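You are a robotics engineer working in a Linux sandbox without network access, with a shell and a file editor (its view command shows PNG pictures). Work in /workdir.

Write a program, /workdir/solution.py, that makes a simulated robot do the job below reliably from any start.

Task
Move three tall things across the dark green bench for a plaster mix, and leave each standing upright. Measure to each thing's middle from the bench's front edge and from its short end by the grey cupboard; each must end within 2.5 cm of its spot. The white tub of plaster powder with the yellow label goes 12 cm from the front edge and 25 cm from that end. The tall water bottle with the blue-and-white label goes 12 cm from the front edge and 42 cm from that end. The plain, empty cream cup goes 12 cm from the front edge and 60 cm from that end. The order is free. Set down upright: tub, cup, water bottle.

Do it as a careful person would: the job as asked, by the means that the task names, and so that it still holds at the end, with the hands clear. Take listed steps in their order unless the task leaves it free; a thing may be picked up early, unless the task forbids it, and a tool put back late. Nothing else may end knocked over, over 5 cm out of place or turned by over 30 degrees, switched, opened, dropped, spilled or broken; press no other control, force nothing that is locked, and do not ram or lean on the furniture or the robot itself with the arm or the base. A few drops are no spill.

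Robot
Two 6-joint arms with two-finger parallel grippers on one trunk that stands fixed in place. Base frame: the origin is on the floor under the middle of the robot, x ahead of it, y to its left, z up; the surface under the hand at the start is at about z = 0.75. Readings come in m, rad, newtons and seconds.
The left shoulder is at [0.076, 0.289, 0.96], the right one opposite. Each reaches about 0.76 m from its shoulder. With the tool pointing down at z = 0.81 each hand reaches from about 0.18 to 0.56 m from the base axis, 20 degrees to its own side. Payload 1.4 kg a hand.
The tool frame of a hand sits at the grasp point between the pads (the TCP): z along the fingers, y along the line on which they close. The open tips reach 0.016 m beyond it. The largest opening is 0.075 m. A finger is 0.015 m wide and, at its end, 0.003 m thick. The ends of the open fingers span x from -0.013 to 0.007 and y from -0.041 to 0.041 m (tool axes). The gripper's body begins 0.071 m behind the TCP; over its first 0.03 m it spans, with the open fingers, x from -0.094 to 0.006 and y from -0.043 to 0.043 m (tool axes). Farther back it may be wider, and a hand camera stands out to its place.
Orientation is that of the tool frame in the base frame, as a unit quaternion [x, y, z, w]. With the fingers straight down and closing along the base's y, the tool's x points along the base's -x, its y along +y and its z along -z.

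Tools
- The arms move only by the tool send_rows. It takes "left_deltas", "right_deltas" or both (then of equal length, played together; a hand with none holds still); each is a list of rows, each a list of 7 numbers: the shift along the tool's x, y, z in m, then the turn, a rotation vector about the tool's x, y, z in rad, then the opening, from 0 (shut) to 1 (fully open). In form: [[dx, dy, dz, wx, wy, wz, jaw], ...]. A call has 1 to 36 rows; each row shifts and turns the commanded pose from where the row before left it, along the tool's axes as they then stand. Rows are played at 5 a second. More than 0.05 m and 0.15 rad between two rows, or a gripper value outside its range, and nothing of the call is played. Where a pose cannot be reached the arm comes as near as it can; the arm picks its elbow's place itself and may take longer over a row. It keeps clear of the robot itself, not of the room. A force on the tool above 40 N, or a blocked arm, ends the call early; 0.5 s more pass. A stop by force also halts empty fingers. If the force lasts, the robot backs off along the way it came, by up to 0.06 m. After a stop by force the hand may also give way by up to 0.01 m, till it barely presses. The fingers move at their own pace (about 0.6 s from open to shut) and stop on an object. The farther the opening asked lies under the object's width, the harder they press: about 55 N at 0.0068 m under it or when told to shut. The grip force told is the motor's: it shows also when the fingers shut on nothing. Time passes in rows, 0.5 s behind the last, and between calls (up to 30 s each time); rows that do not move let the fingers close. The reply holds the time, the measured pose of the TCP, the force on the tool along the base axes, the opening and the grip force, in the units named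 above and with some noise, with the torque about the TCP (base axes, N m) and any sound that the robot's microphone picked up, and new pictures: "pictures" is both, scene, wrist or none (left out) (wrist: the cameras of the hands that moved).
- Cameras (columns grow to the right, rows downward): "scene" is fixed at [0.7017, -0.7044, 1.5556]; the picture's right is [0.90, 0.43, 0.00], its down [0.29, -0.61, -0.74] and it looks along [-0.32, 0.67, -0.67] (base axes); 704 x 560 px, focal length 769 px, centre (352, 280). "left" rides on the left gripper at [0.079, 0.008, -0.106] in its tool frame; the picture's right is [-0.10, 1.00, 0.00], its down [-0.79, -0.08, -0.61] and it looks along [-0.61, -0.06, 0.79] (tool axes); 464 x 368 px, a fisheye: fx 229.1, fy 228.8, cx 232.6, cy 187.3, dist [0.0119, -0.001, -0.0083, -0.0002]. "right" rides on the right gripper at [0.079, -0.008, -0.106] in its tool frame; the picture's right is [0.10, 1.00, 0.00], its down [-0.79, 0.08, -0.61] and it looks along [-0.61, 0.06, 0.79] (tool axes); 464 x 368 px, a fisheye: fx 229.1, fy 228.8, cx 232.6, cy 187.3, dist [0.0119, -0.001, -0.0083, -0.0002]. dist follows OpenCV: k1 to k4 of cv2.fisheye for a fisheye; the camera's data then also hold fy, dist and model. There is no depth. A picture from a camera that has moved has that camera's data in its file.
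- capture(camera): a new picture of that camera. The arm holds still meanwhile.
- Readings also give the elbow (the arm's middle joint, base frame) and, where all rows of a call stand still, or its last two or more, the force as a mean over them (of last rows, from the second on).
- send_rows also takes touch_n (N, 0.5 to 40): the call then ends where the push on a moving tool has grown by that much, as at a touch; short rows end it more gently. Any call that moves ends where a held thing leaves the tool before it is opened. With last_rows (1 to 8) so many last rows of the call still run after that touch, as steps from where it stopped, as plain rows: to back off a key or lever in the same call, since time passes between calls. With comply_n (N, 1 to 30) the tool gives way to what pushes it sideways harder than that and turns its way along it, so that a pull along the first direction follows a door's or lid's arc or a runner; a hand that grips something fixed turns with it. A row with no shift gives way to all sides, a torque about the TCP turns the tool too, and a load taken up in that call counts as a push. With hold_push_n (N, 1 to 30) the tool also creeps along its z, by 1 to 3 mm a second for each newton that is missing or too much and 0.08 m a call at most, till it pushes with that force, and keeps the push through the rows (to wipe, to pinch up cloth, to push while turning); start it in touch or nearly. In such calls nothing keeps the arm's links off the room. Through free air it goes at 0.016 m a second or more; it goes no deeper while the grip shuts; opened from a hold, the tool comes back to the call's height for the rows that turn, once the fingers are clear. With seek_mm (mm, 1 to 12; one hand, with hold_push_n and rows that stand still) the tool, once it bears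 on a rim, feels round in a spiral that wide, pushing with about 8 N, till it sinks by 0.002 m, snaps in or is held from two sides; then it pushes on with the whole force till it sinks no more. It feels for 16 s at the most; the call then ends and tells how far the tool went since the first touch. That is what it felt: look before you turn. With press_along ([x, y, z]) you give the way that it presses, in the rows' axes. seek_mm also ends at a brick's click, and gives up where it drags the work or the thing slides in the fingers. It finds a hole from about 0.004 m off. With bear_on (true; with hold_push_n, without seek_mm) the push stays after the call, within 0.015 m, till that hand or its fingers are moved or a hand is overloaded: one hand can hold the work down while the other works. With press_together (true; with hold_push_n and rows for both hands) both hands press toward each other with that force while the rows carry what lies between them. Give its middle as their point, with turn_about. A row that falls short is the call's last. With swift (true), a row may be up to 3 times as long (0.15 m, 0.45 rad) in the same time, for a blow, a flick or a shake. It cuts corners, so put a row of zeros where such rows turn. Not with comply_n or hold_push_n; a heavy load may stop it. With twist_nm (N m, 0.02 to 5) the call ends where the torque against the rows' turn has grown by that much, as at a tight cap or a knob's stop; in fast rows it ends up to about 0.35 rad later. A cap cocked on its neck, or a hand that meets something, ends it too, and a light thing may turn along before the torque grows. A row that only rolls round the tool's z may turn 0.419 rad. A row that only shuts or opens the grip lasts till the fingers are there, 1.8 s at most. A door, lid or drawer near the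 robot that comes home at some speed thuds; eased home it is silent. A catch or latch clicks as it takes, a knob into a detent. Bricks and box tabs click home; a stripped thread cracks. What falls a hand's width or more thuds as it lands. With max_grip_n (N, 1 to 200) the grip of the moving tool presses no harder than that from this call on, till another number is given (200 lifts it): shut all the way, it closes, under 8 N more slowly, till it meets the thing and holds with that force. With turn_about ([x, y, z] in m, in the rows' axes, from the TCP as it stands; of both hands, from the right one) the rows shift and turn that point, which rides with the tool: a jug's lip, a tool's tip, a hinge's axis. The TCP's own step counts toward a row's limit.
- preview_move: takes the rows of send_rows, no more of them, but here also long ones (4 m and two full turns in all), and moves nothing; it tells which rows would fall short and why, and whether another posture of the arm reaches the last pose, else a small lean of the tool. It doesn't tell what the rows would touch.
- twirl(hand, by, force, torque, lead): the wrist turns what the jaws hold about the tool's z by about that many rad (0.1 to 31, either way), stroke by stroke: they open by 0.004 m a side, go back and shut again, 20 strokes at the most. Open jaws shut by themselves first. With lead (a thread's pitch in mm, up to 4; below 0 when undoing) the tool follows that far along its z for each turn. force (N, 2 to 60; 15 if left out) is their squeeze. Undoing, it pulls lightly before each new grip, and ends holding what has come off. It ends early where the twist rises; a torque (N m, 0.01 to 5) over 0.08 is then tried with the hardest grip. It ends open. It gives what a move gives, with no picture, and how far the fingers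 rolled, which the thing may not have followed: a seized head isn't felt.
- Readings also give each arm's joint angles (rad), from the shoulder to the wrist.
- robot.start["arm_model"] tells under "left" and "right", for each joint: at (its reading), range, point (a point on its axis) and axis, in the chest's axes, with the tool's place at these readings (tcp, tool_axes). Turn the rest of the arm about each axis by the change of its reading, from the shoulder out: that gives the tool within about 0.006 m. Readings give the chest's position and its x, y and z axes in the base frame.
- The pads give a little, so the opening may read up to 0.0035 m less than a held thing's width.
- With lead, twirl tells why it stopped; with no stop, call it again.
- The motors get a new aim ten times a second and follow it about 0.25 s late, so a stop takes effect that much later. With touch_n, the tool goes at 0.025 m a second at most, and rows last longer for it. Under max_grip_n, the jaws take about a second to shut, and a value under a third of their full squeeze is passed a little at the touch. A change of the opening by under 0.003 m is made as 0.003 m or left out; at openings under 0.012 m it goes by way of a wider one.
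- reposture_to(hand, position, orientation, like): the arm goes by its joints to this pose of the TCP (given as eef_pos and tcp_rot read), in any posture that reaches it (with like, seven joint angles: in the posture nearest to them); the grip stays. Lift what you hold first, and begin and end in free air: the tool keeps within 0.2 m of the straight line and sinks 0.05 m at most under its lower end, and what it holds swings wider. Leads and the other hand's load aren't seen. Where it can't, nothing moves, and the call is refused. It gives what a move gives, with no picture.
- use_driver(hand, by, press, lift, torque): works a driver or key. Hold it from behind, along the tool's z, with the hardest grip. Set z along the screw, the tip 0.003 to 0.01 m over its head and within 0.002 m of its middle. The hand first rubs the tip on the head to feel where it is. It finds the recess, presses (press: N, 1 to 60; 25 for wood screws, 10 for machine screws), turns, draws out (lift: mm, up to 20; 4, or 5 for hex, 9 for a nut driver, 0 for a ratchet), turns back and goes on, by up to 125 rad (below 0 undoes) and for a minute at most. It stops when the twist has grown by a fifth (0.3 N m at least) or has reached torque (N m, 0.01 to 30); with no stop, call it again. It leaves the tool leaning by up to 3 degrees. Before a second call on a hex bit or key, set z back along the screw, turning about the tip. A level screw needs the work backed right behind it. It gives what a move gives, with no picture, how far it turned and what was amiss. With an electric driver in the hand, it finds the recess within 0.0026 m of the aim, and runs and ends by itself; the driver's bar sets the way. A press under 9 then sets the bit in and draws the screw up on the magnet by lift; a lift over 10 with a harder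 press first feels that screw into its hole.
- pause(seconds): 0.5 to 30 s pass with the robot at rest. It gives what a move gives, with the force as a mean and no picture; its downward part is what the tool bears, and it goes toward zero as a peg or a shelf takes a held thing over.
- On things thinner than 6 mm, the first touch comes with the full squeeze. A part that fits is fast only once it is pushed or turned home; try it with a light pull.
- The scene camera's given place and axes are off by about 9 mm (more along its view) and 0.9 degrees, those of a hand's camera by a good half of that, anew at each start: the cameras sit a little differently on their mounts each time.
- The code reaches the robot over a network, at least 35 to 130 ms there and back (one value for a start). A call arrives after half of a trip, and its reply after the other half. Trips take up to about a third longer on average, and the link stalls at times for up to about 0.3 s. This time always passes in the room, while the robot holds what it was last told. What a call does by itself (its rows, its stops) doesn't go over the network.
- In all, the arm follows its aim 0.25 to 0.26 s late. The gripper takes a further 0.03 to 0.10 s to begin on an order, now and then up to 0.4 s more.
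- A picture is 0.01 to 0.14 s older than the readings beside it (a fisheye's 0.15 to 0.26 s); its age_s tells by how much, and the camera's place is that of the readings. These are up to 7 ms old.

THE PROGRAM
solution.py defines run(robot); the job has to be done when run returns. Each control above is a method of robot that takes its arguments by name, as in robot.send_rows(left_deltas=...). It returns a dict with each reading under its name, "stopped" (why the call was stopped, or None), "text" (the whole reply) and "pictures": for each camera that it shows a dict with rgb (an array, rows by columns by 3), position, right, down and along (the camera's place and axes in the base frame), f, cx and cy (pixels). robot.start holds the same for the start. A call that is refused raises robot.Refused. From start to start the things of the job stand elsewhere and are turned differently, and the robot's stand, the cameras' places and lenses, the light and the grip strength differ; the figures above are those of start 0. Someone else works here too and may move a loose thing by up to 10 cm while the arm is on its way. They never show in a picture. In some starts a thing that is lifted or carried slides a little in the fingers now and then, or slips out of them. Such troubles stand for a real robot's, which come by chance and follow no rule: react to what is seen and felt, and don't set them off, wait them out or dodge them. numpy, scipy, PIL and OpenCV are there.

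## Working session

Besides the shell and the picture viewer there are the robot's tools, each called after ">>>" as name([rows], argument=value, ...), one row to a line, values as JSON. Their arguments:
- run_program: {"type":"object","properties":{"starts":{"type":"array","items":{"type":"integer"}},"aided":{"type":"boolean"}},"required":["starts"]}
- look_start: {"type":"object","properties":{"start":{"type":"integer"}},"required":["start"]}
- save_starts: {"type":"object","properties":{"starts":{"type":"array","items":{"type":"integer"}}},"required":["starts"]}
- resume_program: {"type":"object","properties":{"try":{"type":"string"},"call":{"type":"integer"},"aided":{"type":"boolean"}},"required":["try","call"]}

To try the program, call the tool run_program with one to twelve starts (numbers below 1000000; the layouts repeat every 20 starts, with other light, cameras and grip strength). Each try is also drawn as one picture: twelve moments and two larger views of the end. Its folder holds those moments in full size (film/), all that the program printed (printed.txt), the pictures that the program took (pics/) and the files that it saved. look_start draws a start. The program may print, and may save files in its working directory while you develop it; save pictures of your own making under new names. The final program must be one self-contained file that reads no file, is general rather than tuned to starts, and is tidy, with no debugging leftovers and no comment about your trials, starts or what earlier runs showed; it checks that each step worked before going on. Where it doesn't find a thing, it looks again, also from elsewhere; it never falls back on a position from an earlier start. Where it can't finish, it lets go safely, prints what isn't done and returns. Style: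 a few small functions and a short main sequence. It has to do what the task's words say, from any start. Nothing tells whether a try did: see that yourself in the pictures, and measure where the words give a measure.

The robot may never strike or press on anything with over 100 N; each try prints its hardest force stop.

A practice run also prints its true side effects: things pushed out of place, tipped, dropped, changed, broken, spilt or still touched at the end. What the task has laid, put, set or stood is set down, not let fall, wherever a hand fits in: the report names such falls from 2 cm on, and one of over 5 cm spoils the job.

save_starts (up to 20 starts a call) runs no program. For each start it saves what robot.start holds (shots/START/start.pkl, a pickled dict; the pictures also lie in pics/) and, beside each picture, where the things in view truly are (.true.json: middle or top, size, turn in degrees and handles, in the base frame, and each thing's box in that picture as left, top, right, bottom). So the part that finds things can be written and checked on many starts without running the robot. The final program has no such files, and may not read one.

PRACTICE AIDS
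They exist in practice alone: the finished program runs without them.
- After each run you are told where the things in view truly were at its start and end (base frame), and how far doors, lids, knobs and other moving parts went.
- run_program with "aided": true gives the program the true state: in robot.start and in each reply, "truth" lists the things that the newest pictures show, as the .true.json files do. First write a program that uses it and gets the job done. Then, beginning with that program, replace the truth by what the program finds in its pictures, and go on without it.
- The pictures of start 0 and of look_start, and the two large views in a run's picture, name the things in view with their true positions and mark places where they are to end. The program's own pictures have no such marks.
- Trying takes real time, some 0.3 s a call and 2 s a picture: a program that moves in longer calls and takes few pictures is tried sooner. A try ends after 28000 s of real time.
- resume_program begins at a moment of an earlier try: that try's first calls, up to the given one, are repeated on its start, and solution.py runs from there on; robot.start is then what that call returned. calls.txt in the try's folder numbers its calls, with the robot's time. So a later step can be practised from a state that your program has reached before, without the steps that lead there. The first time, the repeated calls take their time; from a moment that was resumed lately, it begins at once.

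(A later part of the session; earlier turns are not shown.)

```bash
cd /workdir; cat dev/p6_main.py dev/hook.py
```

```text
# ---------------------------------------------------------------- the job

class Job:
    def __init__(self, robot):
        self.robot, self.things = robot, things_of_the_job()
        self.arms = [Arm(robot, hand) for hand in SIDES]
        self.scene = Camera("scene", robot.start["pictures"]["scene"])
        self.bench = self.clutter = self.bare = self.last_views = None
        self.reported, self.failed = np.zeros(GRID.shape[:2], bool), []

    def look_from_scene(self):
        return View(self.scene, self.robot.capture(camera="scene")["pictures"]["scene"])

    def learn_cameras(self):
        self.scene.learn_tint(self.robot.start["pictures"]["scene"])
        for arm in self.arms:
            arm.move(shifted(arm.frame(), (0, 0, 0.03)), arm.lookout("near"))
            picture = self.robot.capture(camera=arm.hand)["pictures"][arm.hand]
            arm.camera.learn_tint(picture)
            arm.camera.learn_mount(picture)

    def gather_views(self, lookouts):
        views = []
        for arm, name in product(self.arms, lookouts):
            arm.move(arm.lookout(name))
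            views.append(arm.look())
        return views + [self.look_from_scene()]

    def find_bench(self, views, spreads):
        fresh = self.bench is None
        bench, self.bench = rough_bench(views) if fresh else self.bench, None
        spreads[bench] = (0.05, 0.05, 0, 0, 0, 0.1)
        support = align(views, [bench], spreads, (32, 24, 16, 10, 6) if fresh else (10, 6))
        if min(support[bench, 0], support[bench, 1]) < 20:
            raise Mishap("the bench's edges are not in sight")
        self.bench = bench

    def find_things(self, views, spreads):
        allowed = (self.bench.inside(CELLS) > 0.02) & (self.bench.away_from(BOARD, CELLS) > 0.02)
        for thing in self.things:
            thing.pose = likeliest_pose(thing, views, allowed)
            allowed &= np.linalg.norm(CELLS - thing.pose[:2], axis=1) > thing.radius + 0.02
            spreads[thing] = (0.03, 0.03, 0, 0, 0, 0)
        support = align(views, [self.bench, *self.things], spreads, (8, 5, 3))
        for thing in self.things:
            if support[thing, 0] < 8 * len(views):
                raise Mishap(f"the {thing.name} is not seen standing upright")

    def survey(self):
        """Measure the bench, the things and the clutter; failing that, look again from more places."""
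        for lookouts in (("near", "far", "rest"), ("near", "far", "high", "rest")):
            views = self.gather_views(lookouts)
            spreads = {owner: owner.spread for view in views for owner in (view, view.camera)}
            try:
                self.find_bench(views, spreads)
                self.find_things(views, spreads)
            except Mishap as mishap:
                trouble = mishap
                continue
            self.clutter, self.bare = cluttered_cells(views, self.things), bare_cells(views)
            self.last_views = {view.camera: view for view in views}
            return
        raise trouble

    def check_nothing_moved(self, busy, held=None):
        """Bare bench where something stood at the survey means that it has been moved since."""
        views = [self.look_from_scene()] + [arm.look() for arm in self.arms if arm is not busy]
        for view in views:
            view.pose = self.last_views[view.camera].pose
        stood = self.clutter & (self.bench.away_from(BOARD, GRID) > 0.02) & (self.bench.inside(GRID) > 0.02)
        for thing in self.things:
            footprint = np.linalg.norm(GRID - thing.pose[:2], axis=-1) < thing.radius
            stood = stood & ~footprint if thing is held else stood | footprint
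        uncovered = ndimage.binary_erosion(stood & ~self.bare) & bare_cells(views, colour="top") & ~self.reported
        if ndimage.binary_opening(uncovered, np.ones((2, 2))).sum() > 5:
            self.reported |= ndimage.binary_dilation(uncovered, iterations=3)
            raise Mishap("something on the bench seems to have been moved")

    def todo(self):
        return [thing for thing in self.things if self.miss(thing) > CLOSE_ENOUGH]

    def miss(self, thing):
        return np.linalg.norm(self.bench.measure(thing.pose[:2]) - thing.spot)


def sight(grip, foot, held=False):
    """Where the hand's own camera sees the thing's foot, which should be near the given one."""
    view, thing = grip.arm.look(), replace(grip.thing, pose=np.r_[foot, 0, 0, 0])
    lean = thing.play if held else 0.015
    support = align([view], [thing], {thing: (0.02, 0.02, 0.01, lean, lean, 0)}, (30, 20, 12, 6, 4))
    if support[thing, 0] < 16 or np.linalg.norm(thing.pose[:3] - foot) > 0.035:
        raise Mishap(f"the {thing.name} is not where it was")
    middle = np.array([0, 0, 0 if held else thing.grip[1]])
    return placed(frame_of(thing.pose), middle) - middle


def pick_up(job, grip):
    """Home in on the thing and grip it. Returns where its foot is, as this arm reckons."""
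    arm, foot = grip.arm, grip.thing.pose[:3]
    hover = grip.frames(foot[:2], foot[2] + HOVER)
    arm.jaw = grip.thing.jaw
    arm.move(arm.overhead(hover))
    job.check_nothing_moved(arm)
    arm.move(hover, step=0.025)
    for height, within in ((0.04, 0.003), (0, 0.003), (0, 0.002)):
        foot = sight(grip, foot)
        arm.settle(grip.frames(foot[:2], foot[2] + height), within)
    arm.set_jaw(0, rows=5)
    if not arm.holds():
        raise Mishap(f"the fingers closed beside the {grip.thing.name}")
    return foot


def carry(job, grip, route, level):
    """Carry the thing just above the bench, leg by leg, making up for how it sits in the fingers."""
    arm, level = grip.arm, level + grip.thing.lift
    arm.settle(shifted(arm.frame(), (0, 0, grip.thing.lift)), 0.004)
    for leg in [*np.array_split(route[1:], len(route) // 8 + 1), route[-1:]]:
        job.check_nothing_moved(arm, held=grip.thing)
        planned = grip.foot(arm.frame())
        slid = sight(grip, planned, held=True) - planned
        if slid[2] < -0.01 or not arm.holds():
            raise Mishap(f"the {grip.thing.name} has slipped")
        frames = grip.frames(leg - slid[:2], level - slid[2])
        arm.move(*frames, step=0.016)
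        arm.settle(frames[-1], 0.004)


def let_go(arm, jaw):
    """Lower what the hand holds till the bench bears it, and open the fingers."""
    if not arm.holds():
        return
    for _ in range(5):
        before = arm.frame()
        arm.send(np.zeros((6, 6)), hold_push_n=3, press_along=(-before[2, :3]).tolist())
        if arm.off(before) < 0.003:
            break
    arm.set_jaw(jaw, rows=4)


def withdraw(arm):
    now = arm.frame()
    above = shifted(now, (0, 0, min(HOVER, arm.overhead(now)[2, 3] - now[2, 3])))
    arm.move(above, step=0.015)
    arm.move(arm.overhead(above))
    arm.jaw = 1.0
    arm.move(arm.lookout("rest"))


def perform(job, move):
    grip = move.grip
    try:
        foot = pick_up(job, grip)
        carry(job, grip, move.route, foot[2])
    except Mishap as mishap:
        print(f"Starting over: {mishap}.")
        job.failed.append(grip)
    let_go(grip.arm, grip.thing.jaw)
    withdraw(grip.arm)


def run(robot):
    job = Job(robot)
    try:
        job.learn_cameras()
        job.survey()
        for _ in range(MAX_MOVES):
            if not job.todo():
                break
            perform(job, Planner(job).next_move(job.todo()))
            job.survey()
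    except Mishap as mishap:
        print(f"Not done: {mishap}.")
        return
    for thing in job.things:
        print(f"The {thing.name} stands {100 * job.miss(thing):.1f} cm from its spot.")


# ================================================================ development only
import pickle, time, traceback
np.set_printoptions(precision=4, suppress=True, linewidth=220)
import builtins
DEV = []
def print(*a):
    DEV.append(' '.join(map(str, a)))
    if not DEV[-1].lstrip().startswith('['): builtins.print(*a)
class Recorder:
    def __init__(s, robot):
        s.robot, s.start, s.Refused, s.log, s.truth = robot, robot.start, getattr(robot, 'Refused', Exception), [('start', {}, robot.start)], {}
        s.note(robot.start)
    def note(s, r):
        for t in r.get('truth', []) or []: s.truth[t['name']] = t
    def __getattr__(s, name):
        def call(**kw):
            r = getattr(s.robot, name)(**kw); s.log.append((name, kw, r)); s.note(r)
            odd = [l for l in r['text'].split('\n') if name != 'capture' and l != r['stopped'] and not l.startswith(('time_s', 'left_', 'right_', 'chest', 'left joints', 'right joints'))]
            if odd or r['stopped']: print(f'   [{len(s.log)-1}] !!', r['stopped'], odd)
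            return r
        return call
REC = None
NAMES = {'tub': 'plaster tub', 'cup': 'instrument cup', 'bottle': 'water bottle'}
def say(*a): print(f'[{len(REC.log)-1}]', *a)
def tru(thing):
    t = REC.truth.get(NAMES[thing.name])
    return None if t is None else np.r_[t['centre'][:2], t['foot_top_z'][0]]
def wrap(owner, name, after):
    f = owner[name] if isinstance(owner, dict) else getattr(owner, name)
    def g(*a, **k):
        t = time.process_time(); r = f(*a, **k); after(r, time.process_time() - t, *a); return r
    owner.__setitem__(name, g) if isinstance(owner, dict) else setattr(owner, name, g)
def mm(v): return np.round(np.asarray(v) * 1000, 1).tolist()
def after_survey(r, dt, job):
    say(f'survey {dt:.1f}s bench', job.bench.pose[:2], np.degrees(job.bench.pose[5]).round(1), [(t.name, mm(job.bench.measure(t.pose[:2])), None if tru(t) is None else mm(t.pose[:2] - tru(t)[:2])) for t in job.things])
wrap(Job, 'survey', after_survey)
wrap(Planner, 'next_move', lambda m, dt, *a: say(f'plan {dt:.1f}s', m.grip.thing.name, m.grip.arm.hand, 'tilt', np.degrees(m.grip.tilt).round(), 'swing', np.degrees(m.grip.swing).round(), 'side', m.grip.side, 'cost', round(m.cost, 2), m.route[0], m.route[-1], len(m.route)))
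G = globals()
LAST = {}
wrap(G, 'align', lambda r, dt, *a: LAST.update(s=[int(v) for v in r.values()]))
def state(g):
    t = REC.truth.get(NAMES[g.thing.name], {}); a = g.arm
    return f"tcp {a.frame()[:3,3]} open {a.opening()} F {a.reading[a.hand+'_ft_force']} gf {a.reading[a.hand+'_grasp_force']} true {tru(g.thing)} tilt {t.get('tilt')}"
wrap(G, 'sight', lambda r, dt, g, foot, *a: say('  sight', r, 'd', mm(r - foot), LAST['s'], 'true', tru(g.thing), REC.truth.get(NAMES[g.thing.name], {}).get('tilt'), 'open', g.arm.opening()))
wrap(G, 'pick_up', lambda r, dt, job, g, *a: say('  picked', state(g)))
wrap(G, 'carry', lambda r, dt, job, g, *a: say('  carried', state(g)))
wrap(Planner, 'next_move', lambda m, dt, *a: LAST.update(g=m.grip))
wrap(Arm, 'set_jaw', lambda r, dt, arm, jaw, *a: jaw and say('  opened', state(LAST['g'])))
_run = run
def run(robot):
    global REC
    REC = Recorder(robot)
    try: _run(REC)
    finally:
        if hasattr(robot, 'Refused'): pickle.dump(REC.log, open('log.pkl', 'wb')); open('dev.txt', 'w').write('\n'.join(DEV) + '\n')
```

```bash
cd /workdir; for s in 0 5 11 3 8; do echo "== $s"; cut -c1-230 runs/008_start$s/dev.txt | head -70; done
```

```text
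== 0
[17] survey 6.4s bench [0.2286 0.4528] -89.9 [('tub', [683.3, 302.9], [0.3, 0.8]), ('bottle', [461.8, 447.6], [1.8, 0.5]), ('cup', [398.2, 85.4], [0.5, 2.7])]
[17] plan 10.2s cup right tilt 20.0 swing 0.0 side -1 cost 0.3 [0.3145 0.0547] [ 0.3493 -0.1471] 11
[22]   sight [0.3161 0.0497 0.7524] d [1.6, -5.0, 2.4] [54] true [0.314 0.052 0.75 ] 0 open 0.0411
[24]   sight [0.3164 0.0492 0.7528] d [0.3, -0.5, 0.4] [52] true [0.314 0.052 0.75 ] 0 open 0.0411
[26]   sight [0.3156 0.0488 0.7523] d [-0.8, -0.4, -0.6] [48] true [0.314 0.052 0.75 ] 0 open 0.0411
[28]   picked tcp [0.3373 0.0274 0.8284] open 0.0082 F [1.3, 1.2, 1.6] gf 55.3 true [0.315 0.053 0.749] tilt 3
[33]   sight [0.313  0.0489 0.7736] d [-2.3, 3.8, 3.7] [41] true [0.314 0.049 0.768] 3 open 0.0082
[42]   sight [ 0.3538 -0.0429  0.7518] d [-5.0, 4.8, -23.8] [48] true [ 0.355 -0.041  0.75 ] 3 open 0.0044
Starting over: the cup has slipped.
[44]   opened tcp [ 0.354  -0.0937  0.837 ] open 0.0415 F [1.1, 0.2, 1.4] gf 0.5 true [ 0.349 -0.046  0.747] tilt 10
[60] survey 8.0s bench [0.2292 0.4511] -90.0 [('tub', [682.0, 303.1], [0.1, 0.1]), ('bottle', [460.4, 447.8], [1.9, -0.4]), ('cup', [515.3, 118.5], [0.6, 0.8])]
[60] plan 12.2s cup right tilt 20.0 swing 0.0 side 1 cost 0.17 [ 0.3476 -0.0642] [ 0.349  -0.1489] 5
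[65]   sight [ 0.348  -0.0677  0.7522] d [0.4, -3.6, 2.2] [53] true [ 0.347 -0.065  0.75 ] 0 open 0.0411
[67]   sight [ 0.3475 -0.0679  0.752 ] d [-0.4, -0.2, -0.2] [52] true [ 0.347 -0.065  0.75 ] 0 open 0.0411
[69]   sight [ 0.3469 -0.0682  0.7516] d [-0.7, -0.3, -0.4] [48] true [ 0.347 -0.065  0.75 ] 0 open 0.0411
[70]   picked tcp [ 0.3236 -0.0467  0.8284] open 0.0082 F [-1.3, -0.3, 1.9] gf 54.8 true [ 0.346 -0.064  0.749] tilt 2
[75]   sight [ 0.3491 -0.0703  0.7741] d [4.1, -3.1, 3.0] [43] true [ 0.347 -0.067  0.77 ] 3 open 0.0078
[80]   sight [ 0.3522 -0.1501  0.7711] d [6.1, -5.4, 1.5] [43] true [ 0.349 -0.145  0.766] 5 open 0.0068
[81]   carried tcp [ 0.3271 -0.1209  0.8476] open 0.0068 F [3.5, 1.2, -2.3] gf 55.0 true [ 0.349 -0.146  0.766] tilt 5
[85]   opened tcp [ 0.3295 -0.1195  0.8307] open 0.0408 F [-1.1, -1.3, 3.1] gf 0.1 true [ 0.352 -0.147  0.75 ] tilt 0
[101] survey 8.2s bench [0.2287 0.452 ] -90.0 [('tub', [682.7, 303.1], [-0.2, 0.3]), ('bottle', [461.4, 447.9], [1.6, -0.4]), ('cup', [598.1, 123.3], [-0.0, 0.9])]
[101] plan 3.8s tub right tilt 30.0 swing 25.0 side 1 cost 0.83 [ 0.5318 -0.2307] [0.3487 0.202 ] 24
[106]   sight [ 0.5305 -0.2312  0.7491] d [-1.4, -0.5, -0.9] [56] true [ 0.532 -0.231  0.75 ] 0 open 0.0449
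[111]   sight [ 0.5302 -0.2311  0.7494] d [-0.3, 0.1, 0.4] [51] true [ 0.532 -0.231  0.75 ] 0 open 0.0449
[114]   sight [ 0.5297 -0.23    0.7488] d [-0.4, 1.1, -0.6] [46] true [ 0.532 -0.231  0.75 ] 0 open 0.0449
[115]   picked tcp [ 0.5076 -0.1955  0.8213] open 0.0054 F [-0.6, -0.2, 1.9] gf 54.9 true [ 0.535 -0.231  0.749] tilt 2
[121]   sight [ 0.5322 -0.2313  0.7702] d [3.3, -0.0, 2.1] [37] true [ 0.532 -0.231  0.768] 2 open 0.0054
[126]   sight [ 0.5514 -0.1099  0.7703] d [3.3, 0.6, 2.1] [36] true [ 0.551 -0.11   0.768] 2 open 0.0054
[131]   sight [0.5037 0.012  0.7678] d [6.9, 6.2, 1.6] [38] true [0.5   0.01  0.763] 4 open 0.0051
[135]   sight [0.3795 0.0882 0.7694] d [5.4, 7.6, 1.5] [40] true [0.375 0.086 0.764] 4 open 0.0051
[140]   sight [0.3494 0.2036 0.7709] d [3.9, 8.2, 1.9] [33] true [0.346 0.201 0.765] 4 open 0.0051
[141]   carried tcp [0.3031 0.1984 0.8395] open 0.0051 F [0.9, 2.1, -0.1] gf 54.6 true [0.346 0.201 0.762] tilt 4
[144]   opened tcp [0.3057 0.2027 0.826 ] open 0.0452 F [-1.2, -1.6, 1.6] gf 0.0 true [0.347 0.202 0.75 ] tilt 0
[160] survey 6.2s bench [0.2297 0.4524] -90.0 [('tub', [246.1, 118.7], [1.4, 4.3]), ('bottle', [461.4, 448.4], [3.0, -0.1]), ('cup', [597.7, 123.1], [0.8, 1.7])]
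[160] plan 0.3s bottle left tilt 65.0 swing 0.0 side 0 cost 0.61 [ 0.678  -0.0091] [0.3496 0.0324] 17
Starting over: the bottle is not where it was.
[181] survey 5.7s bench [0.2299 0.4517] -90.0 [('tub', [245.5, 118.7], [1.5, 4.1]), ('bottle', [460.8, 448.5], [3.3, -0.3]), ('cup', [597.1, 123.0], [0.7, 1.5])]
[181] plan 0.3s bottle right tilt 75.0 swing 0.0 side 0 cost 0.65 [ 0.6783 -0.0093] [0.3498 0.0316] 17
[186]   sight [ 0.6746 -0.006   0.7477] d [-3.6, 3.3, -2.3] [49] true [ 0.675 -0.009  0.75 ] 0 open 0.0751
[188]   sight [ 0.6749 -0.0048  0.748 ] d [0.2, 1.2, 0.3] [39] true [ 0.675 -0.009  0.75 ] 0 open 0.0751
[190]   sight [ 0.6729 -0.0062  0.7459] d [-1.9, -1.4, -2.1] [33] true [ 0.675 -0.009  0.75 ] 0 open 0.0751
[196]   picked tcp [ 0.6716 -0.007   0.9438] open 0.0299 F [3.4, 2.0, 0.5] gf 54.9 true [ 0.675 -0.009  0.75 ] tilt 0
Starting over: the bottle is not where it was.
[206]   opened tcp [ 0.6762 -0.008   0.9382] open 0.0748 F [-0.8, -0.3, 1.6] gf 0.0 true [ 0.69  -0.002  0.75 ] tilt 0
[222] survey 5.6s bench [0.2292 0.4519] -90.0 [('tub', [245.7, 118.8], [1.0, 4.1]), ('bottle', [454.7, 463.4], [2.6, 0.2]), ('cup', [597.4, 123.0], [0.2, 1.5])]
[222] plan 0.2s bottle left tilt 75.0 swing 0.0 side 0 cost 0.66 [ 0.6926 -0.0028] [0.3492 0.0319] 18
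Starting over: the bottle is not where it was.
[243] survey 5.6s bench [0.2298 0.4518] -90.0 [('tub', [245.7, 118.8], [1.7, 4.1]), ('bottle', [454.7, 463.4], [3.4, 0.3]), ('cup', [597.2, 122.9], [1.0, 1.6])]
[243] plan 0.2s bottle right tilt 85.0 swing 0.0 side 0 cost 0.7 [ 0.6934 -0.0027] [0.35   0.0318] 18
[248]   sight [0.6908 0.0018 0.7473] d [-2.6, 4.5, -2.7] [35] true [ 0.69  -0.003  0.75 ] 0 open 0.0748
[250]   sight [0.6895 0.0013 0.746 ] d [-1.3, -0.5, -1.3] [34] true [ 0.69  -0.003  0.75 ] 0 open 0.0748
[252]   sight [0.6888 0.0008 0.7444] d [-0.8, -0.4, -1.6] [29] true [ 0.69  -0.003  0.75 ] 0 open 0.0748
[253]   picked tcp [0.6881 0.0018 0.9489] open 0.0303 F [-0.2, -0.3, 0.9] gf 55.1 true [ 0.69  -0.002  0.75 ] tilt 0
Starting over: the bottle is not where it was.
[265]   opened tcp [0.6925 0.002  0.9453] open 0.0745 F [-0.7, 0.4, 1.0] gf 0.1 true [ 0.712 -0.001  0.75 ] tilt 0
[281] survey 5.6s bench [0.2293 0.4528] -90.0 [('tub', [246.0, 118.8], [1.1, 4.8]), ('bottle', [453.3, 486.1], [3.4, 0.5]), ('cup', [598.3, 123.1], [0.4, 1.5])]
[281] plan 0.2s bottle left tilt 85.0 swing 0.0 side 0 cost 0.75 [ 0.7154 -0.0005] [0.3493 0.0328] 19
Starting over: the bottle is not where it was.
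[302] survey 5.4s bench [0.2295 0.4525] -90.0 [('tub', [246.2, 119.0], [1.6, 4.4]), ('bottle', [453.3, 485.6], [3.2, 0.3]), ('cup', [598.0, 123.1], [0.8, 1.5])]
The tub stands 0.4 cm from its spot.
The bottle stands 36.7 cm from its spot.
The cup stands 0.4 cm from its spot.
== 5
[17] survey 6.4s bench [0.2362 0.3514] -90.4 [('tub', [611.6, 126.0], [2.7, -2.1]), ('bottle', [449.3, 416.2], [5.1, -4.0]), ('cup', [477.3, 125.7], [3.4, -1.8])]
[17] plan 15.5s tub right tilt 20.0 swing 25.0 side 1 cost 1.43 [ 0.3577 -0.2611] [0.3544 0.1005] 26
[22]   sight [ 0.3554 -0.2623  0.7508] d [-2.3, -1.2, 0.8] [52] true [ 0.355 -0.259  0.75 ] 0 open 0.045
[24]   sight [ 0.3553 -0.2621  0.7506] d [-0.1, 0.2, -0.2] [52] true [ 0.355 -0.259  0.75 ] 0 open 0.045
[26]   sight [ 0.3551 -0.2625  0.7502] d [-0.2, -0.4, -0.4] [49] true [ 0.355 -0.259  0.75 ] 0 open 0.045
[27]   picked tcp [ 0.3279 -0.2289  0.8228] open 0.005 F [-0.5, 0.8, 2.6] gf 57.1 true [ 0.355 -0.259  0.749] tilt 3
[32]   sight [ 0.3559 -0.2632  0.7717] d [3.1, -1.9, 2.4] [44] true [ 0.353 -0.259  0.768] 2 open 0.005
[37]   sight [ 0.4907 -0.2392  0.7719] d [2.8, -1.5, 2.6] [44] true [ 0.488 -0.237  0.768] 3 open 0.005
[41]   sight [ 0.4991 -0.12    0.7676] d [3.1, -1.3, 2.6] [42] true [ 0.497 -0.117  0.764] 2 open 0.005
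[46]   sight [ 0.3797 -0.0149  0.7707] d [3.0, 0.1, 3.1] [44] true [ 0.376 -0.011  0.765] 3 open 0.005
[51]   sight [0.3532 0.0995 0.7693] d [2.6, 0.1, 3.4] [35] true [0.349 0.104 0.763] 3 open 0.005
[52]   carried tcp [0.3097 0.1037 0.8398] open 0.005 F [-1.9, -3.8, -1.6] gf 57.2 true [0.35  0.105 0.763] tilt 3
[55]   opened tcp [0.3111 0.1059 0.825 ] open 0.045 F [-0.5, 0.4, -0.3] gf 0.2 true [0.353 0.107 0.75 ] tilt 0
[71] survey 5.8s bench [0.2358 0.3497] -90.4 [('tub', [241.9, 123.1], [4.4, 0.0]), ('bottle', [448.3, 416.8], [5.7, -4.2]), ('cup', [475.7, 125.8], [3.6, -1.8])]
[71] plan 3.9s cup right tilt 20.0 swing 0.0 side -1 cost 0.2 [ 0.3586 -0.1268] [ 0.352  -0.2511] 7
[76]   sight [ 0.3553 -0.1282  0.7531] d [-3.3, -1.3, 3.1] [52] true [ 0.355 -0.125  0.75 ] 0 open 0.0409
[78]   sight [ 0.3549 -0.1281  0.7534] d [-0.4, 0.1, 0.3] [51] true [ 0.355 -0.125  0.75 ] 0 open 0.0409
[80]   sight [ 0.3548 -0.1275  0.7521] d [-0.2, 0.6, -1.3] [46] true [ 0.355 -0.125  0.75 ] 0 open 0.0409
[81]   picked tcp [ 0.3666 -0.1553  0.8315] open 0.0071 F [0.3, -1.3, 1.4] gf 56.6 true [ 0.353 -0.124  0.749] tilt 3
[86]   sight [ 0.3516 -0.1242  0.7742] d [-4.6, 4.3, 0.9] [41] true [ 0.353 -0.125  0.768] 3 open 0.0068
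[90]   sight [ 0.3569 -0.2473  0.7733] d [-2.1, 5.8, 0.9] [41] true [ 0.357 -0.249  0.768] 4 open 0.0068
[91]   carried tcp [ 0.3551 -0.2845  0.85  ] open 0.0068 F [3.0, -0.3, -2.1] gf 57.1 true [ 0.353 -0.251  0.767] tilt 4
[95]   opened tcp [ 0.3547 -0.285   0.8311] open 0.0409 F [0.5, 0.8, -0.3] gf 0.2 true [ 0.353 -0.248  0.75 ] tilt 0
[111] survey 6.0s bench [0.2353 0.3485] -90.4 [('tub', [241.3, 123.4], [4.0, -0.6]), ('bottle', [447.1, 416.7], [4.9, -4.4]), ('cup', [596.9, 124.4], [2.6, -1.3])]
[111] plan 0.4s bottle right tilt 55.0 swing 0.0 side 0 cost 0.53 [ 0.6489 -0.1014] [ 0.3525 -0.0723] 16
[116]   sight [ 0.6414 -0.0986  0.7497] d [-7.5, 2.8, -0.3] [49] true [ 0.644 -0.097  0.75 ] 0 open 0.075
[120]   sight [ 0.6413 -0.0975  0.7504] d [-0.2, 1.1, 0.7] [47] true [ 0.644 -0.097  0.75 ] 0 open 0.075
[126]   sight [ 0.6417 -0.0986  0.7489] d [0.4, -1.1, -1.5] [48] true [ 0.644 -0.097  0.75 ] 0 open 0.075
[132]   picked tcp [ 0.6411 -0.0993  0.9498] open 0.0301 F [-0.5, 0.3, -0.5] gf 56.6 true [ 0.644 -0.097  0.75 ] tilt 0
[137]   sight [ 0.6439 -0.0983  0.77  ] d [5.3, 2.4, 3.1] [16] true [ 0.643 -0.097  0.77 ] 1 open 0.0301
Starting over: something on the bench seems to have been moved.
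[144]   opened tcp [ 0.5488 -0.1019  0.949 ] open 0.0747 F [1.1, 1.1, 0.8] gf 0.1 true [ 0.559 -0.097  0.75 ] tilt 0
[160] survey 5.8s bench [0.2348 0.3496] -90.3 [('tub', [242.4, 123.4], [4.0, -0.4]), ('bottle', [448.7, 331.1], [4.6, -3.8]), ('cup', [598.6, 124.7], [3.5, -1.6])]
[160] plan 0.8s bottle right tilt 45.0 swing 0.0 side 0 cost 0.4 [ 0.5636 -0.1008] [ 0.3526 -0.071 ] 11
[165]   sight [ 0.5593 -0.099   0.7507] d [-4.3, 1.8, 0.7] [55] true [ 0.559 -0.097  0.75 ] 0 open 0.0747
[169]   sight [ 0.5573 -0.0992  0.751 ] d [-1.9, -0.2, 0.3] [54] true [ 0.559 -0.097  0.75 ] 0 open 0.0747
[171]   sight [ 0.5577 -0.0988  0.7501] d [0.3, 0.3, -1.0] [48] true [ 0.559 -0.097  0.75 ] 0 open 0.0747
[174]   picked tcp [ 0.5566 -0.0989  0.9541] open 0.0301 F [-3.0, -1.0, -0.2] gf 57.0 true [ 0.559 -0.097  0.75 ] tilt 0
[180]   sight [ 0.5715 -0.092   0.7641] d [16.2, 7.5, -4.7] [18] true [ 0.558 -0.097  0.767] 1 open 0.0301
Starting over: the bottle is not where it was.
[188]   opened tcp [ 0.4454 -0.1057  0.9541] open 0.075 F [0.1, 0.6, 0.1] gf 0.3 true [ 0.455 -0.101  0.75 ] tilt 0
[204] survey 5.5s bench [0.2355 0.3495] -90.3 [('tub', [242.3, 123.2], [4.3, -0.6]), ('bottle', [451.8, 225.5], [4.2, -2.7]), ('cup', [598.2, 124.2], [3.1, -1.5])]
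[204] plan 0.6s bottle left tilt 45.0 swing 0.0 side 0 cost 0.3 [ 0.4582 -0.1037] [ 0.3529 -0.0712] 6
[209]   sight [ 0.4603 -0.0909  0.7525] d [2.1, 12.8, 2.5] [53] true [ 0.454 -0.101  0.75 ] 0 open 0.075
[212]   sight [ 0.4631 -0.0895  0.7525] d [2.8, 1.4, -0.0] [50] true [ 0.454 -0.101  0.75 ] 0 open 0.075
[215]   sight [ 0.4622 -0.0908  0.7517] d [-0.9, -1.2, -0.8] [51] true [ 0.454 -0.101  0.75 ] 0 open 0.075
[219]   picked tcp [ 0.4621 -0.0905  0.9554] open 0.0301 F [-1.5, 0.8, 1.1] gf 56.8 true [ 0.455 -0.101  0.75 ] tilt 1
[224]   sight [ 0.4675 -0.0956  0.7703] d [6.1, -6.2, -2.1] [16] true [ 0.454 -0.1    0.769] 1 open 0.0301
[229]   sight [ 0.349  -0.0695  0.7704] d [4.1, -5.6, -1.7] [16] true [ 0.336 -0.076  0.769] 1 open 0.0301
[230]   carried tcp [ 0.3483 -0.0665  0.9766] open 0.0301 F [2.0, -2.9, 0.2] gf 56.6 true [ 0.338 -0.079  0.771] tilt 1
[235]   opened tcp [ 0.3493 -0.0699  0.9494] open 0.0747 F [0.5, 0.0, 1.6] gf 0.0 true [ 0.342 -0.086  0.75 ] tilt 0
[251] survey 5.9s bench [0.2358 0.3482] -90.4 [('tub', [241.8, 123.0], [4.2, -1.4]), ('bottle', [434.7, 112.2], [3.1, -1.3]), ('cup', [597.4, 124.2], [2.9, -2.0])]
[251] plan 0.6s bottle left tilt 45.0 swing 0.0 side 0 cost 0.2 [ 0.3451 -0.0873] [ 0.3529 -0.0726] 2
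[256]   sight [ 0.3503 -0.0741  0.7523] d [5.2, 13.2, 2.3] [53] true [ 0.342 -0.086  0.75 ] 0 open 0.0747
[259]   sight [ 0.3511 -0.0725  0.7517] d [0.8, 1.6, -0.6] [53] true [ 0.342 -0.086  0.75 ] 0 open 0.0747
[262]   sight [ 0.3499 -0.0735  0.7515] d [-1.2, -1.0, -0.2] [52] true [ 0.342 -0.086  0.75 ] 0 open 0.0747
[263]   picked tcp [ 0.3515 -0.0718  0.9532] open 0.0301 F [-1.5, 1.9, 0.6] gf 56.2 true [ 0.343 -0.085  0.75 ] tilt 1
[269]   sight [ 0.3542 -0.076   0.771 ] d [3.7, -3.3, 0.8] [16] true [ 0.343 -0.085  0.769] 1 open 0.0301
[274]   sight [ 0.3519 -0.071   0.7705] d [3.1, -4.4, 0.5] [16] true [ 0.341 -0.08   0.769] 1 open 0.0301
[275]   carried tcp [ 0.349  -0.0675  0.9731] open 0.0301 F [0.7, -0.7, -1.5] gf 56.2 true [ 0.341 -0.08   0.769] tilt 1
[279]   opened tcp [ 0.3508 -0.0706  0.95  ] open 0.0744 F [0.7, 0.1, 0.7] gf 0.1 true [ 0.345 -0.087  0.75 ] tilt 0
[295] survey 5.6s bench [0.2354 0.3479] -90.3 [('tub', [241.7, 123.3], [4.2, -1.5]), ('bottle', [435.2, 115.9], [3.7, -1.0]), ('cup', [597.2, 124.1], [2.8, -2.0])]
The tub stands 0.9 cm from its spot.
The bottle stands 1.6 cm from its spot.
The cup stands 0.5 cm from its spot.
== 11
[17] survey 6.6s bench [0.2767 0.4033] -89.7 [('tub', [619.2, 434.2], [2.1, 2.4]), ('bottle', [411.2, 439.1], [1.9, 3.4]), ('cup', [415.6, 217.6], [0.4, 2.8])]
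[17] plan 6.3s cup right tilt 20.0 swing 0.0 side 1 cost 0.31 [ 0.4964 -0.0112] [ 0.3998 -0.1961] 10
[22]   sight [ 0.4922 -0.0032  0.7522] d [-4.2, 8.0, 2.2] [53] true [ 0.496 -0.014  0.75 ] 0 open 0.041
[25]   sight [ 0.4917 -0.0023  0.752 ] d [-0.5, 0.9, -0.2] [54] true [ 0.496 -0.014  0.75 ] 0 open 0.041
[27]   sight [ 0.4909 -0.0026  0.7516] d [-0.8, -0.3, -0.5] [49] true [ 0.496 -0.014  0.75 ] 0 open 0.041
[29]   picked tcp [0.4693 0.0206 0.8279] open 0.0076 F [1.5, -0.5, 2.7] gf 52.7 true [ 0.495 -0.012  0.749] tilt 3
[34]   sight [ 0.4934 -0.0023  0.7717] d [3.9, -1.6, 3.5] [41] true [ 0.495 -0.012  0.766] 3 open 0.0076
[39]   sight [ 0.4779 -0.1122  0.7681] d [3.9, -2.7, 3.4] [43] true [ 0.477 -0.116  0.764] 4 open 0.0076
[44]   sight [ 0.401  -0.1953  0.7723] d [3.1, -3.1, 2.9] [39] true [ 0.399 -0.197  0.77 ] 4 open 0.0072
[45]   carried tcp [ 0.3826 -0.1677  0.8468] open 0.0072 F [-1.5, 0.2, -3.2] gf 52.8 true [ 0.397 -0.199  0.769] tilt 4
[49]   opened tcp [ 0.3896 -0.1678  0.8245] open 0.0414 F [-1.5, -0.4, 0.9] gf 0.1 true [ 0.404 -0.202  0.75 ] tilt 0
[65] survey 7.0s bench [0.2763 0.4027] -89.7 [('tub', [619.3, 433.9], [0.9, 1.4]), ('bottle', [411.6, 439.3], [1.4, 2.0]), ('cup', [602.7, 124.6], [-0.4, 2.6])]
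[65] plan 2.1s tub right tilt 50.0 swing 0.0 side 1 cost 0.7 [ 0.7129 -0.2146] [0.3974 0.1533] 19
[70]   sight [ 0.711  -0.2071  0.7555] d [-2.0, 7.6, 5.5] [30] true [ 0.712 -0.216  0.75 ] 0 open 0.0448
[75]   sight [ 0.7109 -0.2079  0.757 ] d [-0.1, -0.8, 1.5] [27] true [ 0.712 -0.216  0.75 ] 0 open 0.0448
[80]   sight [ 0.7096 -0.2086  0.7563] d [-1.3, -0.8, -0.7] [40] true [ 0.712 -0.216  0.75 ] 0 open 0.0448
[86]   picked tcp [ 0.7124 -0.1667  0.8303] open 0.0072 F [-2.0, -0.9, -0.5] gf 52.9 true [ 0.716 -0.214  0.75 ] tilt 0
[92]   sight [ 0.7147 -0.2056  0.7774] d [5.9, 3.9, 0.0] [37] true [ 0.715 -0.214  0.769] 0 open 0.0072
[96]   sight [ 0.6012 -0.0908  0.7756] d [5.4, 5.6, 0.3] [34] true [ 0.603 -0.102  0.767] 1 open 0.0072
[101]   sight [0.4811 0.0314 0.7797] d [3.1, 7.1, 0.6] [36] true [0.486 0.018 0.771] 1 open 0.0072
[106]   sight [0.3951 0.1526 0.7751] d [1.2, 8.0, 0.2] [36] true [0.404 0.138 0.766] 1 open 0.0072
[107]   carried tcp [0.3686 0.1792 0.8505] open 0.0072 F [-0.5, -0.3, -2.0] gf 53.0 true [0.405 0.141 0.769] tilt 1
[112]   opened tcp [0.3774 0.1891 0.829 ] open 0.0452 F [-0.5, -0.4, 2.5] gf 0.1 true [0.415 0.153 0.75 ] tilt 0
[128] survey 6.9s bench [0.2767 0.4027] -89.8 [('tub', [247.0, 136.6], [-0.7, 3.2]), ('bottle', [411.2, 439.4], [1.7, 2.2]), ('cup', [602.9, 124.4], [-0.6, 2.3])]
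[128] plan 2.5s tub left tilt 20.0 swing 0.0 side 1 cost 0.1 [0.4143 0.1562] [0.3977 0.1531] 2
[133]   sight [0.4117 0.1565 0.7498] d [-2.6, 0.3, -0.2] [48] true [0.415 0.153 0.75 ] 0 open 0.0448
[135]   sight [0.4112 0.1565 0.7498] d [-0.4, -0.0, -0.1] [49] true [0.415 0.153 0.75 ] 0 open 0.0448
[137]   sight [0.4111 0.1563 0.7497] d [-0.1, -0.2, -0.0] [43] true [0.415 0.153 0.75 ] 0 open 0.0448
[138]   picked tcp [0.4221 0.1971 0.8221] open 0.0042 F [-0.4, 1.4, 1.2] gf 52.8 true [0.415 0.151 0.749] tilt 3
[143]   sight [0.4123 0.153  0.7755] d [0.2, -4.7, 3.5] [40] true [0.416 0.152 0.772] 3 open 0.0042
[147]   sight [0.4    0.1545 0.7706] d [0.3, -5.1, 3.2] [41] true [0.404 0.154 0.767] 3 open 0.0042
[148]   carried tcp [0.4094 0.1991 0.8395] open 0.0042 F [3.8, -2.1, -2.1] gf 53.1 true [0.402 0.154 0.765] tilt 3
[152]   opened tcp [0.4122 0.1983 0.8223] open 0.0448 F [-0.3, 0.3, 0.4] gf 0.0 true [0.405 0.152 0.75 ] tilt 0
[168] survey 6.4s bench [0.2771 0.4023] -89.8 [('tub', [247.9, 126.9], [-0.1, 2.9]), ('bottle', [410.7, 439.2], [1.8, 2.3]), ('cup', [602.8, 124.3], [-0.3, 2.0])]
[168] plan 0.2s bottle right tilt 75.0 swing 0.0 side 0 cost 0.62 [ 0.7178 -0.0067] [ 0.3987 -0.0172] 17
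[173]   sight [0.7099 0.0023 0.7459] d [-7.9, 9.0, -4.1] [18] true [ 0.716 -0.009  0.75 ] 0 open 0.0749
[179]   sight [0.7097 0.0023 0.747 ] d [-0.2, 0.0, 1.0] [18] true [ 0.716 -0.009  0.75 ] 0 open 0.0749
[185]   sight [ 0.709  -0.0001  0.7579] d [-0.7, -2.4, 11.0] [34] true [ 0.716 -0.009  0.75 ] 0 open 0.0749
[188]   picked tcp [0.7091 0.0009 0.9615] open 0.03 F [6.4, 2.7, 0.6] gf 53.2 true [ 0.716 -0.008  0.75 ] tilt 1
Starting over: the bottle is not where it was.
[201]   opened tcp [0.7149 0.0007 0.9428] open 0.0745 F [0.1, 0.9, 1.5] gf 0.0 true [ 0.734 -0.003  0.75 ] tilt 0
[217] survey 5.9s bench [0.2764 0.4026] -89.8 [('tub', [247.9, 127.0], [-0.5, 3.3]), ('bottle', [404.6, 457.2], [1.4, 3.0]), ('cup', [603.0, 124.5], [-0.5, 2.2])]
[217] plan 0.1s bottle right tilt 85.0 swing 0.0 side 0 cost 0.69 [ 0.7354 -0.    ] [ 0.3982 -0.0168] 18
[222]   sight [0.7272 0.0085 0.7471] d [-8.2, 8.5, -2.9] [17] true [ 0.734 -0.003  0.75 ] 0 open 0.0745
[225]   sight [0.7256 0.0083 0.7599] d [-1.5, -0.2, 12.8] [35] true [ 0.734 -0.003  0.75 ] 0 open 0.0745
[228]   sight [0.7248 0.0074 0.7584] d [-0.8, -0.9, -1.5] [34] true [ 0.734 -0.003  0.75 ] 0 open 0.0745
[234]   picked tcp [0.7249 0.0074 0.9582] open 0.03 F [-0.5, -0.1, 0.5] gf 52.8 true [ 0.733 -0.002  0.75 ] tilt 0
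Starting over: the bottle is not where it was.
[244]   opened tcp [0.7309 0.0068 0.9524] open 0.0749 F [-0.7, 0.0, 1.6] gf 0.0 true [0.751 0.005 0.75 ] tilt 0
[260] survey 5.6s bench [0.2768 0.403 ] -89.8 [('tub', [248.1, 126.9], [-0.3, 3.4]), ('bottle', [396.9, 474.6], [2.1, 3.0]), ('cup', [603.1, 124.3], [-0.3, 2.4])]
Not done: there is no clear way to move anything.
== 3
[17] survey 6.4s bench [0.2229 0.4539] -89.7 [('tub', [634.0, 335.8], [-2.1, 2.6]), ('bottle', [477.4, 435.9], [-1.8, 2.7]), ('cup', [456.2, 243.2], [-2.6, 2.9])]
[17] plan 10.0s cup right tilt 20.0 swing 0.0 side 1 cost 0.28 [ 0.4684 -0.0011] [ 0.3459 -0.1455] 8
Starting over: the cup is not where it was.
[38] survey 5.2s bench [0.2238 0.4529] -89.8 [('tub', [633.5, 335.7], [-2.0, 1.8]), ('bottle', [476.7, 435.7], [-1.6, 2.0]), ('cup', [381.5, 303.2], [-2.5, 2.7])]
[38] plan 8.7s tub right tilt 30.0 swing 0.0 side -1 cost 0.6 [ 0.562  -0.1792] [0.3448 0.2034] 20
[43]   sight [ 0.5614 -0.1818  0.7504] d [-0.5, -2.6, 0.4] [54] true [ 0.564 -0.181  0.75 ] 0 open 0.045
[47]   sight [ 0.562  -0.1832  0.7511] d [0.6, -1.4, 0.6] [51] true [ 0.564 -0.181  0.75 ] 0 open 0.045
[50]   sight [ 0.5611 -0.183   0.751 ] d [-1.0, 0.2, -0.0] [44] true [ 0.564 -0.181  0.75 ] 0 open 0.045
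[51]   picked tcp [ 0.5713 -0.2249  0.8225] open 0.0052 F [-2.2, -0.2, 2.0] gf 54.4 true [ 0.566 -0.181  0.749] tilt 2
[59]   sight [ 0.5657 -0.1806  0.7753] d [2.1, 2.8, 1.6] [40] true [ 0.568 -0.182  0.773] 2 open 0.0052
[64]   sight [ 0.4193 -0.0419  0.7707] d [1.1, 2.8, 2.5] [37] true [ 0.424 -0.046  0.766] 2 open 0.0052
[69]   sight [0.35   0.0793 0.7705] d [0.4, 3.2, 2.5] [37] true [0.356 0.075 0.765] 1 open 0.0052
[74]   sight [0.3453 0.2041 0.7713] d [0.5, 3.2, 2.1] [36] true [0.352 0.199 0.762] 2 open 0.0052
[75]   carried tcp [0.3806 0.1788 0.839 ] open 0.0052 F [1.9, 2.4, -0.8] gf 53.7 true [0.35  0.198 0.759] tilt 2
[79]   opened tcp [0.3829 0.1844 0.8246] open 0.0452 F [-2.9, -4.1, 0.8] gf 0.1 true [0.354 0.204 0.75 ] tilt 0
[95] survey 7.2s bench [0.2247 0.4526] -89.8 [('tub', [244.8, 125.3], [-3.2, 4.2]), ('bottle', [475.9, 435.8], [-0.9, 2.1]), ('cup', [380.8, 302.9], [-2.1, 2.8])]
[95] plan 2.2s cup right tilt 40.0 swing 0.0 side 1 cost 0.46 [0.5289 0.0728] [ 0.3467 -0.147 ] 12
[100]   sight [0.5271 0.0725 0.7552] d [-1.7, -0.3, 5.2] [46] true [0.531 0.07  0.75 ] 0 open 0.041
[102]   sight [0.5274 0.072  0.7548] d [0.3, -0.5, -0.4] [48] true [0.531 0.07  0.75 ] 0 open 0.041
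[104]   sight [0.5278 0.0714 0.7535] d [0.4, -0.6, -1.3] [43] true [0.531 0.07  0.75 ] 0 open 0.041
[105]   picked tcp [0.5133 0.0978 0.8328] open 0.0084 F [-1.1, -0.4, 1.3] gf 54.0 true [0.533 0.074 0.75 ] tilt 1
[111]   sight [0.5309 0.0759 0.7732] d [4.5, 4.9, -1.2] [38] true [0.531 0.072 0.767] 1 open 0.0084
[116]   sight [ 0.419  -0.0509  0.7751] d [3.2, 3.7, 0.6] [38] true [ 0.421 -0.054  0.77 ] 1 open 0.0084
[120]   sight [ 0.3475 -0.1443  0.7714] d [4.7, 3.8, -0.7] [37] true [ 0.349 -0.148  0.769] 1 open 0.0084
[121]   carried tcp [ 0.3325 -0.1238  0.8516] open 0.0084 F [-0.5, 0.7, -3.3] gf 54.2 true [ 0.348 -0.152  0.77 ] tilt 1
[125]   opened tcp [ 0.3411 -0.1184  0.8345] open 0.0412 F [-0.8, -1.4, 2.1] gf 0.0 true [ 0.354 -0.149  0.75 ] tilt 0
[141] survey 6.6s bench [0.2248 0.4522] -89.8 [('tub', [244.5, 125.5], [-2.9, 4.1]), ('bottle', [475.6, 436.2], [-0.5, 2.0]), ('cup', [599.7, 125.0], [-2.3, 1.9])]
[141] plan 0.4s bottle left tilt 65.0 swing 0.0 side 0 cost 0.59 [ 0.6625 -0.022 ] [0.3461 0.0326] 16
[146]   sight [ 0.6568 -0.0236  0.76  ] d [-5.7, -1.6, 10.0] [51] true [ 0.663 -0.024  0.75 ] 0 open 0.075
[150]   sight [ 0.6577 -0.0241  0.7613] d [0.9, -0.4, 1.2] [51] true [ 0.663 -0.024  0.75 ] 0 open 0.075
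[155]   sight [ 0.6592 -0.0223  0.7593] d [1.5, 1.8, -2.0] [38] true [ 0.663 -0.024  0.75 ] 0 open 0.075
[157]   picked tcp [ 0.659  -0.0231  0.9623] open 0.0302 F [0.0, 1.0, 1.1] gf 54.1 true [ 0.663 -0.025  0.75 ] tilt 1
[162]   sight [ 0.6822 -0.0375  0.7857] d [26.0, -16.1, 8.5] [21] true [ 0.661 -0.024  0.767] 1 open 0.0302
[167]   sight [ 0.5571 -0.0209  0.7811] d [21.4, -16.1, 9.2] [20] true [ 0.541 -0.003  0.762] 1 open 0.0302
[171]   sight [ 0.4595 -0.0097  0.7795] d [20.4, -19.9, 9.0] [20] true [0.445 0.011 0.761] 1 open 0.0302
[177]   sight [0.3432 0.0339 0.7762] d [19.7, -22.1, 8.7] [20] true [0.33  0.057 0.759] 1 open 0.0302
[178]   carried tcp [0.3252 0.0549 0.9719] open 0.0302 F [-0.3, -0.7, -4.0] gf 54.0 true [0.33  0.057 0.76 ] tilt 1
[182]   opened tcp [0.3312 0.0481 0.9543] open 0.075 F [-0.4, -0.9, 0.8] gf 0.1 true [0.347 0.044 0.75 ] tilt 0
[198] survey 6.6s bench [0.225  0.4504] -89.9 [('tub', [245.0, 125.6], [-3.0, 1.6]), ('bottle', [404.4, 118.0], [-3.2, 2.1]), ('cup', [598.9, 124.9], [-2.9, 0.7])]
The tub stands 0.7 cm from its spot.
The bottle stands 1.6 cm from its spot.
The cup stands 0.5 cm from its spot.
== 8
[17] survey 6.5s bench [0.1835 0.3549] -90.3 [('tub', [719.6, 261.8], [1.9, -0.9]), ('bottle', [491.2, 301.0], [4.1, -0.7]), ('cup', [482.4, 114.0], [2.3, 0.0])]
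[17] plan 14.6s cup right tilt 20.0 swing 0.0 side -1 cost 0.27 [ 0.2953 -0.128 ] [ 0.3007 -0.2456] 7
[22]   sight [ 0.2909 -0.1275  0.7519] d [-4.4, 0.4, 1.9] [51] true [ 0.293 -0.128  0.75 ] 0 open 0.041
[24]   sight [ 0.2906 -0.1278  0.7521] d [-0.3, -0.3, 0.2] [52] true [ 0.293 -0.128  0.75 ] 0 open 0.041
[26]   sight [ 0.2902 -0.1288  0.7517] d [-0.4, -1.0, -0.4] [45] true [ 0.293 -0.128  0.75 ] 0 open 0.041
[27]   picked tcp [ 0.3054 -0.1547  0.8293] open 0.0068 F [0.3, 1.4, 2.1] gf 57.2 true [ 0.294 -0.126  0.75 ] tilt 2
[32]   sight [ 0.29   -0.1245  0.7729] d [-1.7, 4.5, 2.3] [41] true [ 0.294 -0.127  0.769] 3 open 0.0068
[37]   sight [ 0.3014 -0.2443  0.7713] d [0.0, 4.7, 2.1] [42] true [ 0.304 -0.245  0.767] 3 open 0.0068
[38]   carried tcp [ 0.3026 -0.2791  0.8473] open 0.0068 F [2.7, 1.0, -2.4] gf 56.5 true [ 0.303 -0.245  0.767] tilt 3
[42]   opened tcp [ 0.3062 -0.278   0.8292] open 0.0408 F [-1.7, -0.4, 1.4] gf 0.1 true [ 0.305 -0.243  0.75 ] tilt 0
[58] survey 7.9s bench [0.1839 0.3566] -90.3 [('tub', [720.6, 261.1], [1.2, -0.4]), ('bottle', [492.5, 300.7], [3.9, -0.4]), ('cup', [598.5, 125.7], [1.4, 0.5])]
[58] plan 4.5s tub right tilt 30.0 swing 25.0 side 1 cost 2.16 [ 0.4412 -0.3654] [0.3025 0.106 ] 25
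[63]   sight [ 0.4397 -0.3682  0.7511] d [-1.5, -2.8, 1.1] [45] true [ 0.44  -0.365  0.75 ] 0 open 0.0448
[65]   sight [ 0.4392 -0.3691  0.7513] d [-0.5, -0.9, 0.2] [47] true [ 0.44  -0.365  0.75 ] 0 open 0.0448
[67]   sight [ 0.4379 -0.3704  0.7517] d [-1.3, -1.3, 0.4] [40] true [ 0.44  -0.365  0.75 ] 0 open 0.0448
[69]   picked tcp [ 0.4277 -0.3299  0.8244] open 0.0053 F [-1.0, 0.6, 1.9] gf 56.9 true [ 0.442 -0.365  0.749] tilt 2
[74]   sight [ 0.4426 -0.3713  0.7735] d [3.6, -0.8, 1.2] [36] true [ 0.442 -0.365  0.77 ] 2 open 0.0053
[79]   sight [ 0.4209 -0.2487  0.7727] d [3.8, 0.4, 2.0] [32] true [ 0.42  -0.247  0.768] 2 open 0.0053
[83]   sight [ 0.351  -0.1311  0.7685] d [4.4, 2.4, 1.1] [45] true [ 0.35  -0.131  0.763] 3 open 0.0053
[88]   sight [ 0.3197 -0.009   0.7718] d [3.2, 4.0, 1.0] [41] true [ 0.32  -0.012  0.766] 3 open 0.0053
[92]   sight [0.3035 0.1069 0.7739] d [3.1, 4.7, 0.7] [33] true [0.304 0.103 0.768] 2 open 0.0053
[93]   carried tcp [0.2583 0.1067 0.8459] open 0.0053 F [-0.3, -0.7, -0.2] gf 56.7 true [0.303 0.103 0.768] tilt 2
[97]   opened tcp [0.2625 0.1158 0.8273] open 0.0453 F [0.7, -1.3, 2.6] gf 0.0 true [0.307 0.109 0.75 ] tilt 0
[113] survey 7.7s bench [0.1849 0.3537] -90.3 [('tub', [241.1, 127.0], [3.5, 2.8]), ('bottle', [489.9, 299.9], [3.9, -1.1]), ('cup', [596.3, 125.3], [1.6, -0.3])]
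[113] plan 0.9s bottle right tilt 45.0 swing 0.0 side 0 cost 0.39 [ 0.4819 -0.1381] [ 0.3024 -0.0671] 10
[118]   sight [ 0.4773 -0.1391  0.7525] d [-4.6, -1.0, 2.5] [51] true [ 0.478 -0.137  0.75 ] 0 open 0.075
[122]   sight [ 0.477  -0.1395  0.7531] d [-0.3, -0.4, 0.6] [53] true [ 0.478 -0.137  0.75 ] 0 open 0.075
[125]   sight [ 0.4763 -0.141   0.7525] d [-0.6, -1.6, -0.6] [50] true [ 0.478 -0.137  0.75 ] 0 open 0.075
[129]   picked tcp [ 0.4764 -0.1417  0.954 ] open 0.03 F [-2.7, -0.4, 0.1] gf 56.9 true [ 0.478 -0.137  0.75 ] tilt 0
[134]   sight [ 0.4768 -0.1418  0.7704] d [2.7, 0.8, 1.6] [16] true [ 0.477 -0.138  0.767] 0 open 0.03
[139]   sight [ 0.376  -0.1023  0.7728] d [-1.2, 1.8, 1.5] [17] true [ 0.38  -0.102  0.769] 0 open 0.03
[143]   sight [ 0.3063 -0.0685  0.7736] d [0.0, -1.7, 1.8] [17] true [ 0.309 -0.066  0.769] 1 open 0.03
[144]   carried tcp [ 0.3022 -0.0658  0.9737] open 0.03 F [2.0, 0.6, -0.1] gf 57.7 true [ 0.306 -0.065  0.768] tilt 0
[148]   opened tcp [ 0.3015 -0.0648  0.9473] open 0.0747 F [-0.2, -1.5, -0.3] gf 0.0 true [ 0.308 -0.063  0.75 ] tilt 0
[164] survey 7.1s bench [0.1841 0.3528] -90.4 [('tub', [240.9, 127.0], [2.2, 1.9]), ('bottle', [414.1, 128.4], [1.2, 0.6]), ('cup', [596.5, 125.6], [0.1, -1.7])]
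The tub stands 1.1 cm from its spot.
The bottle stands 1.0 cm from its spot.
The cup stands 0.7 cm from its spot.
```

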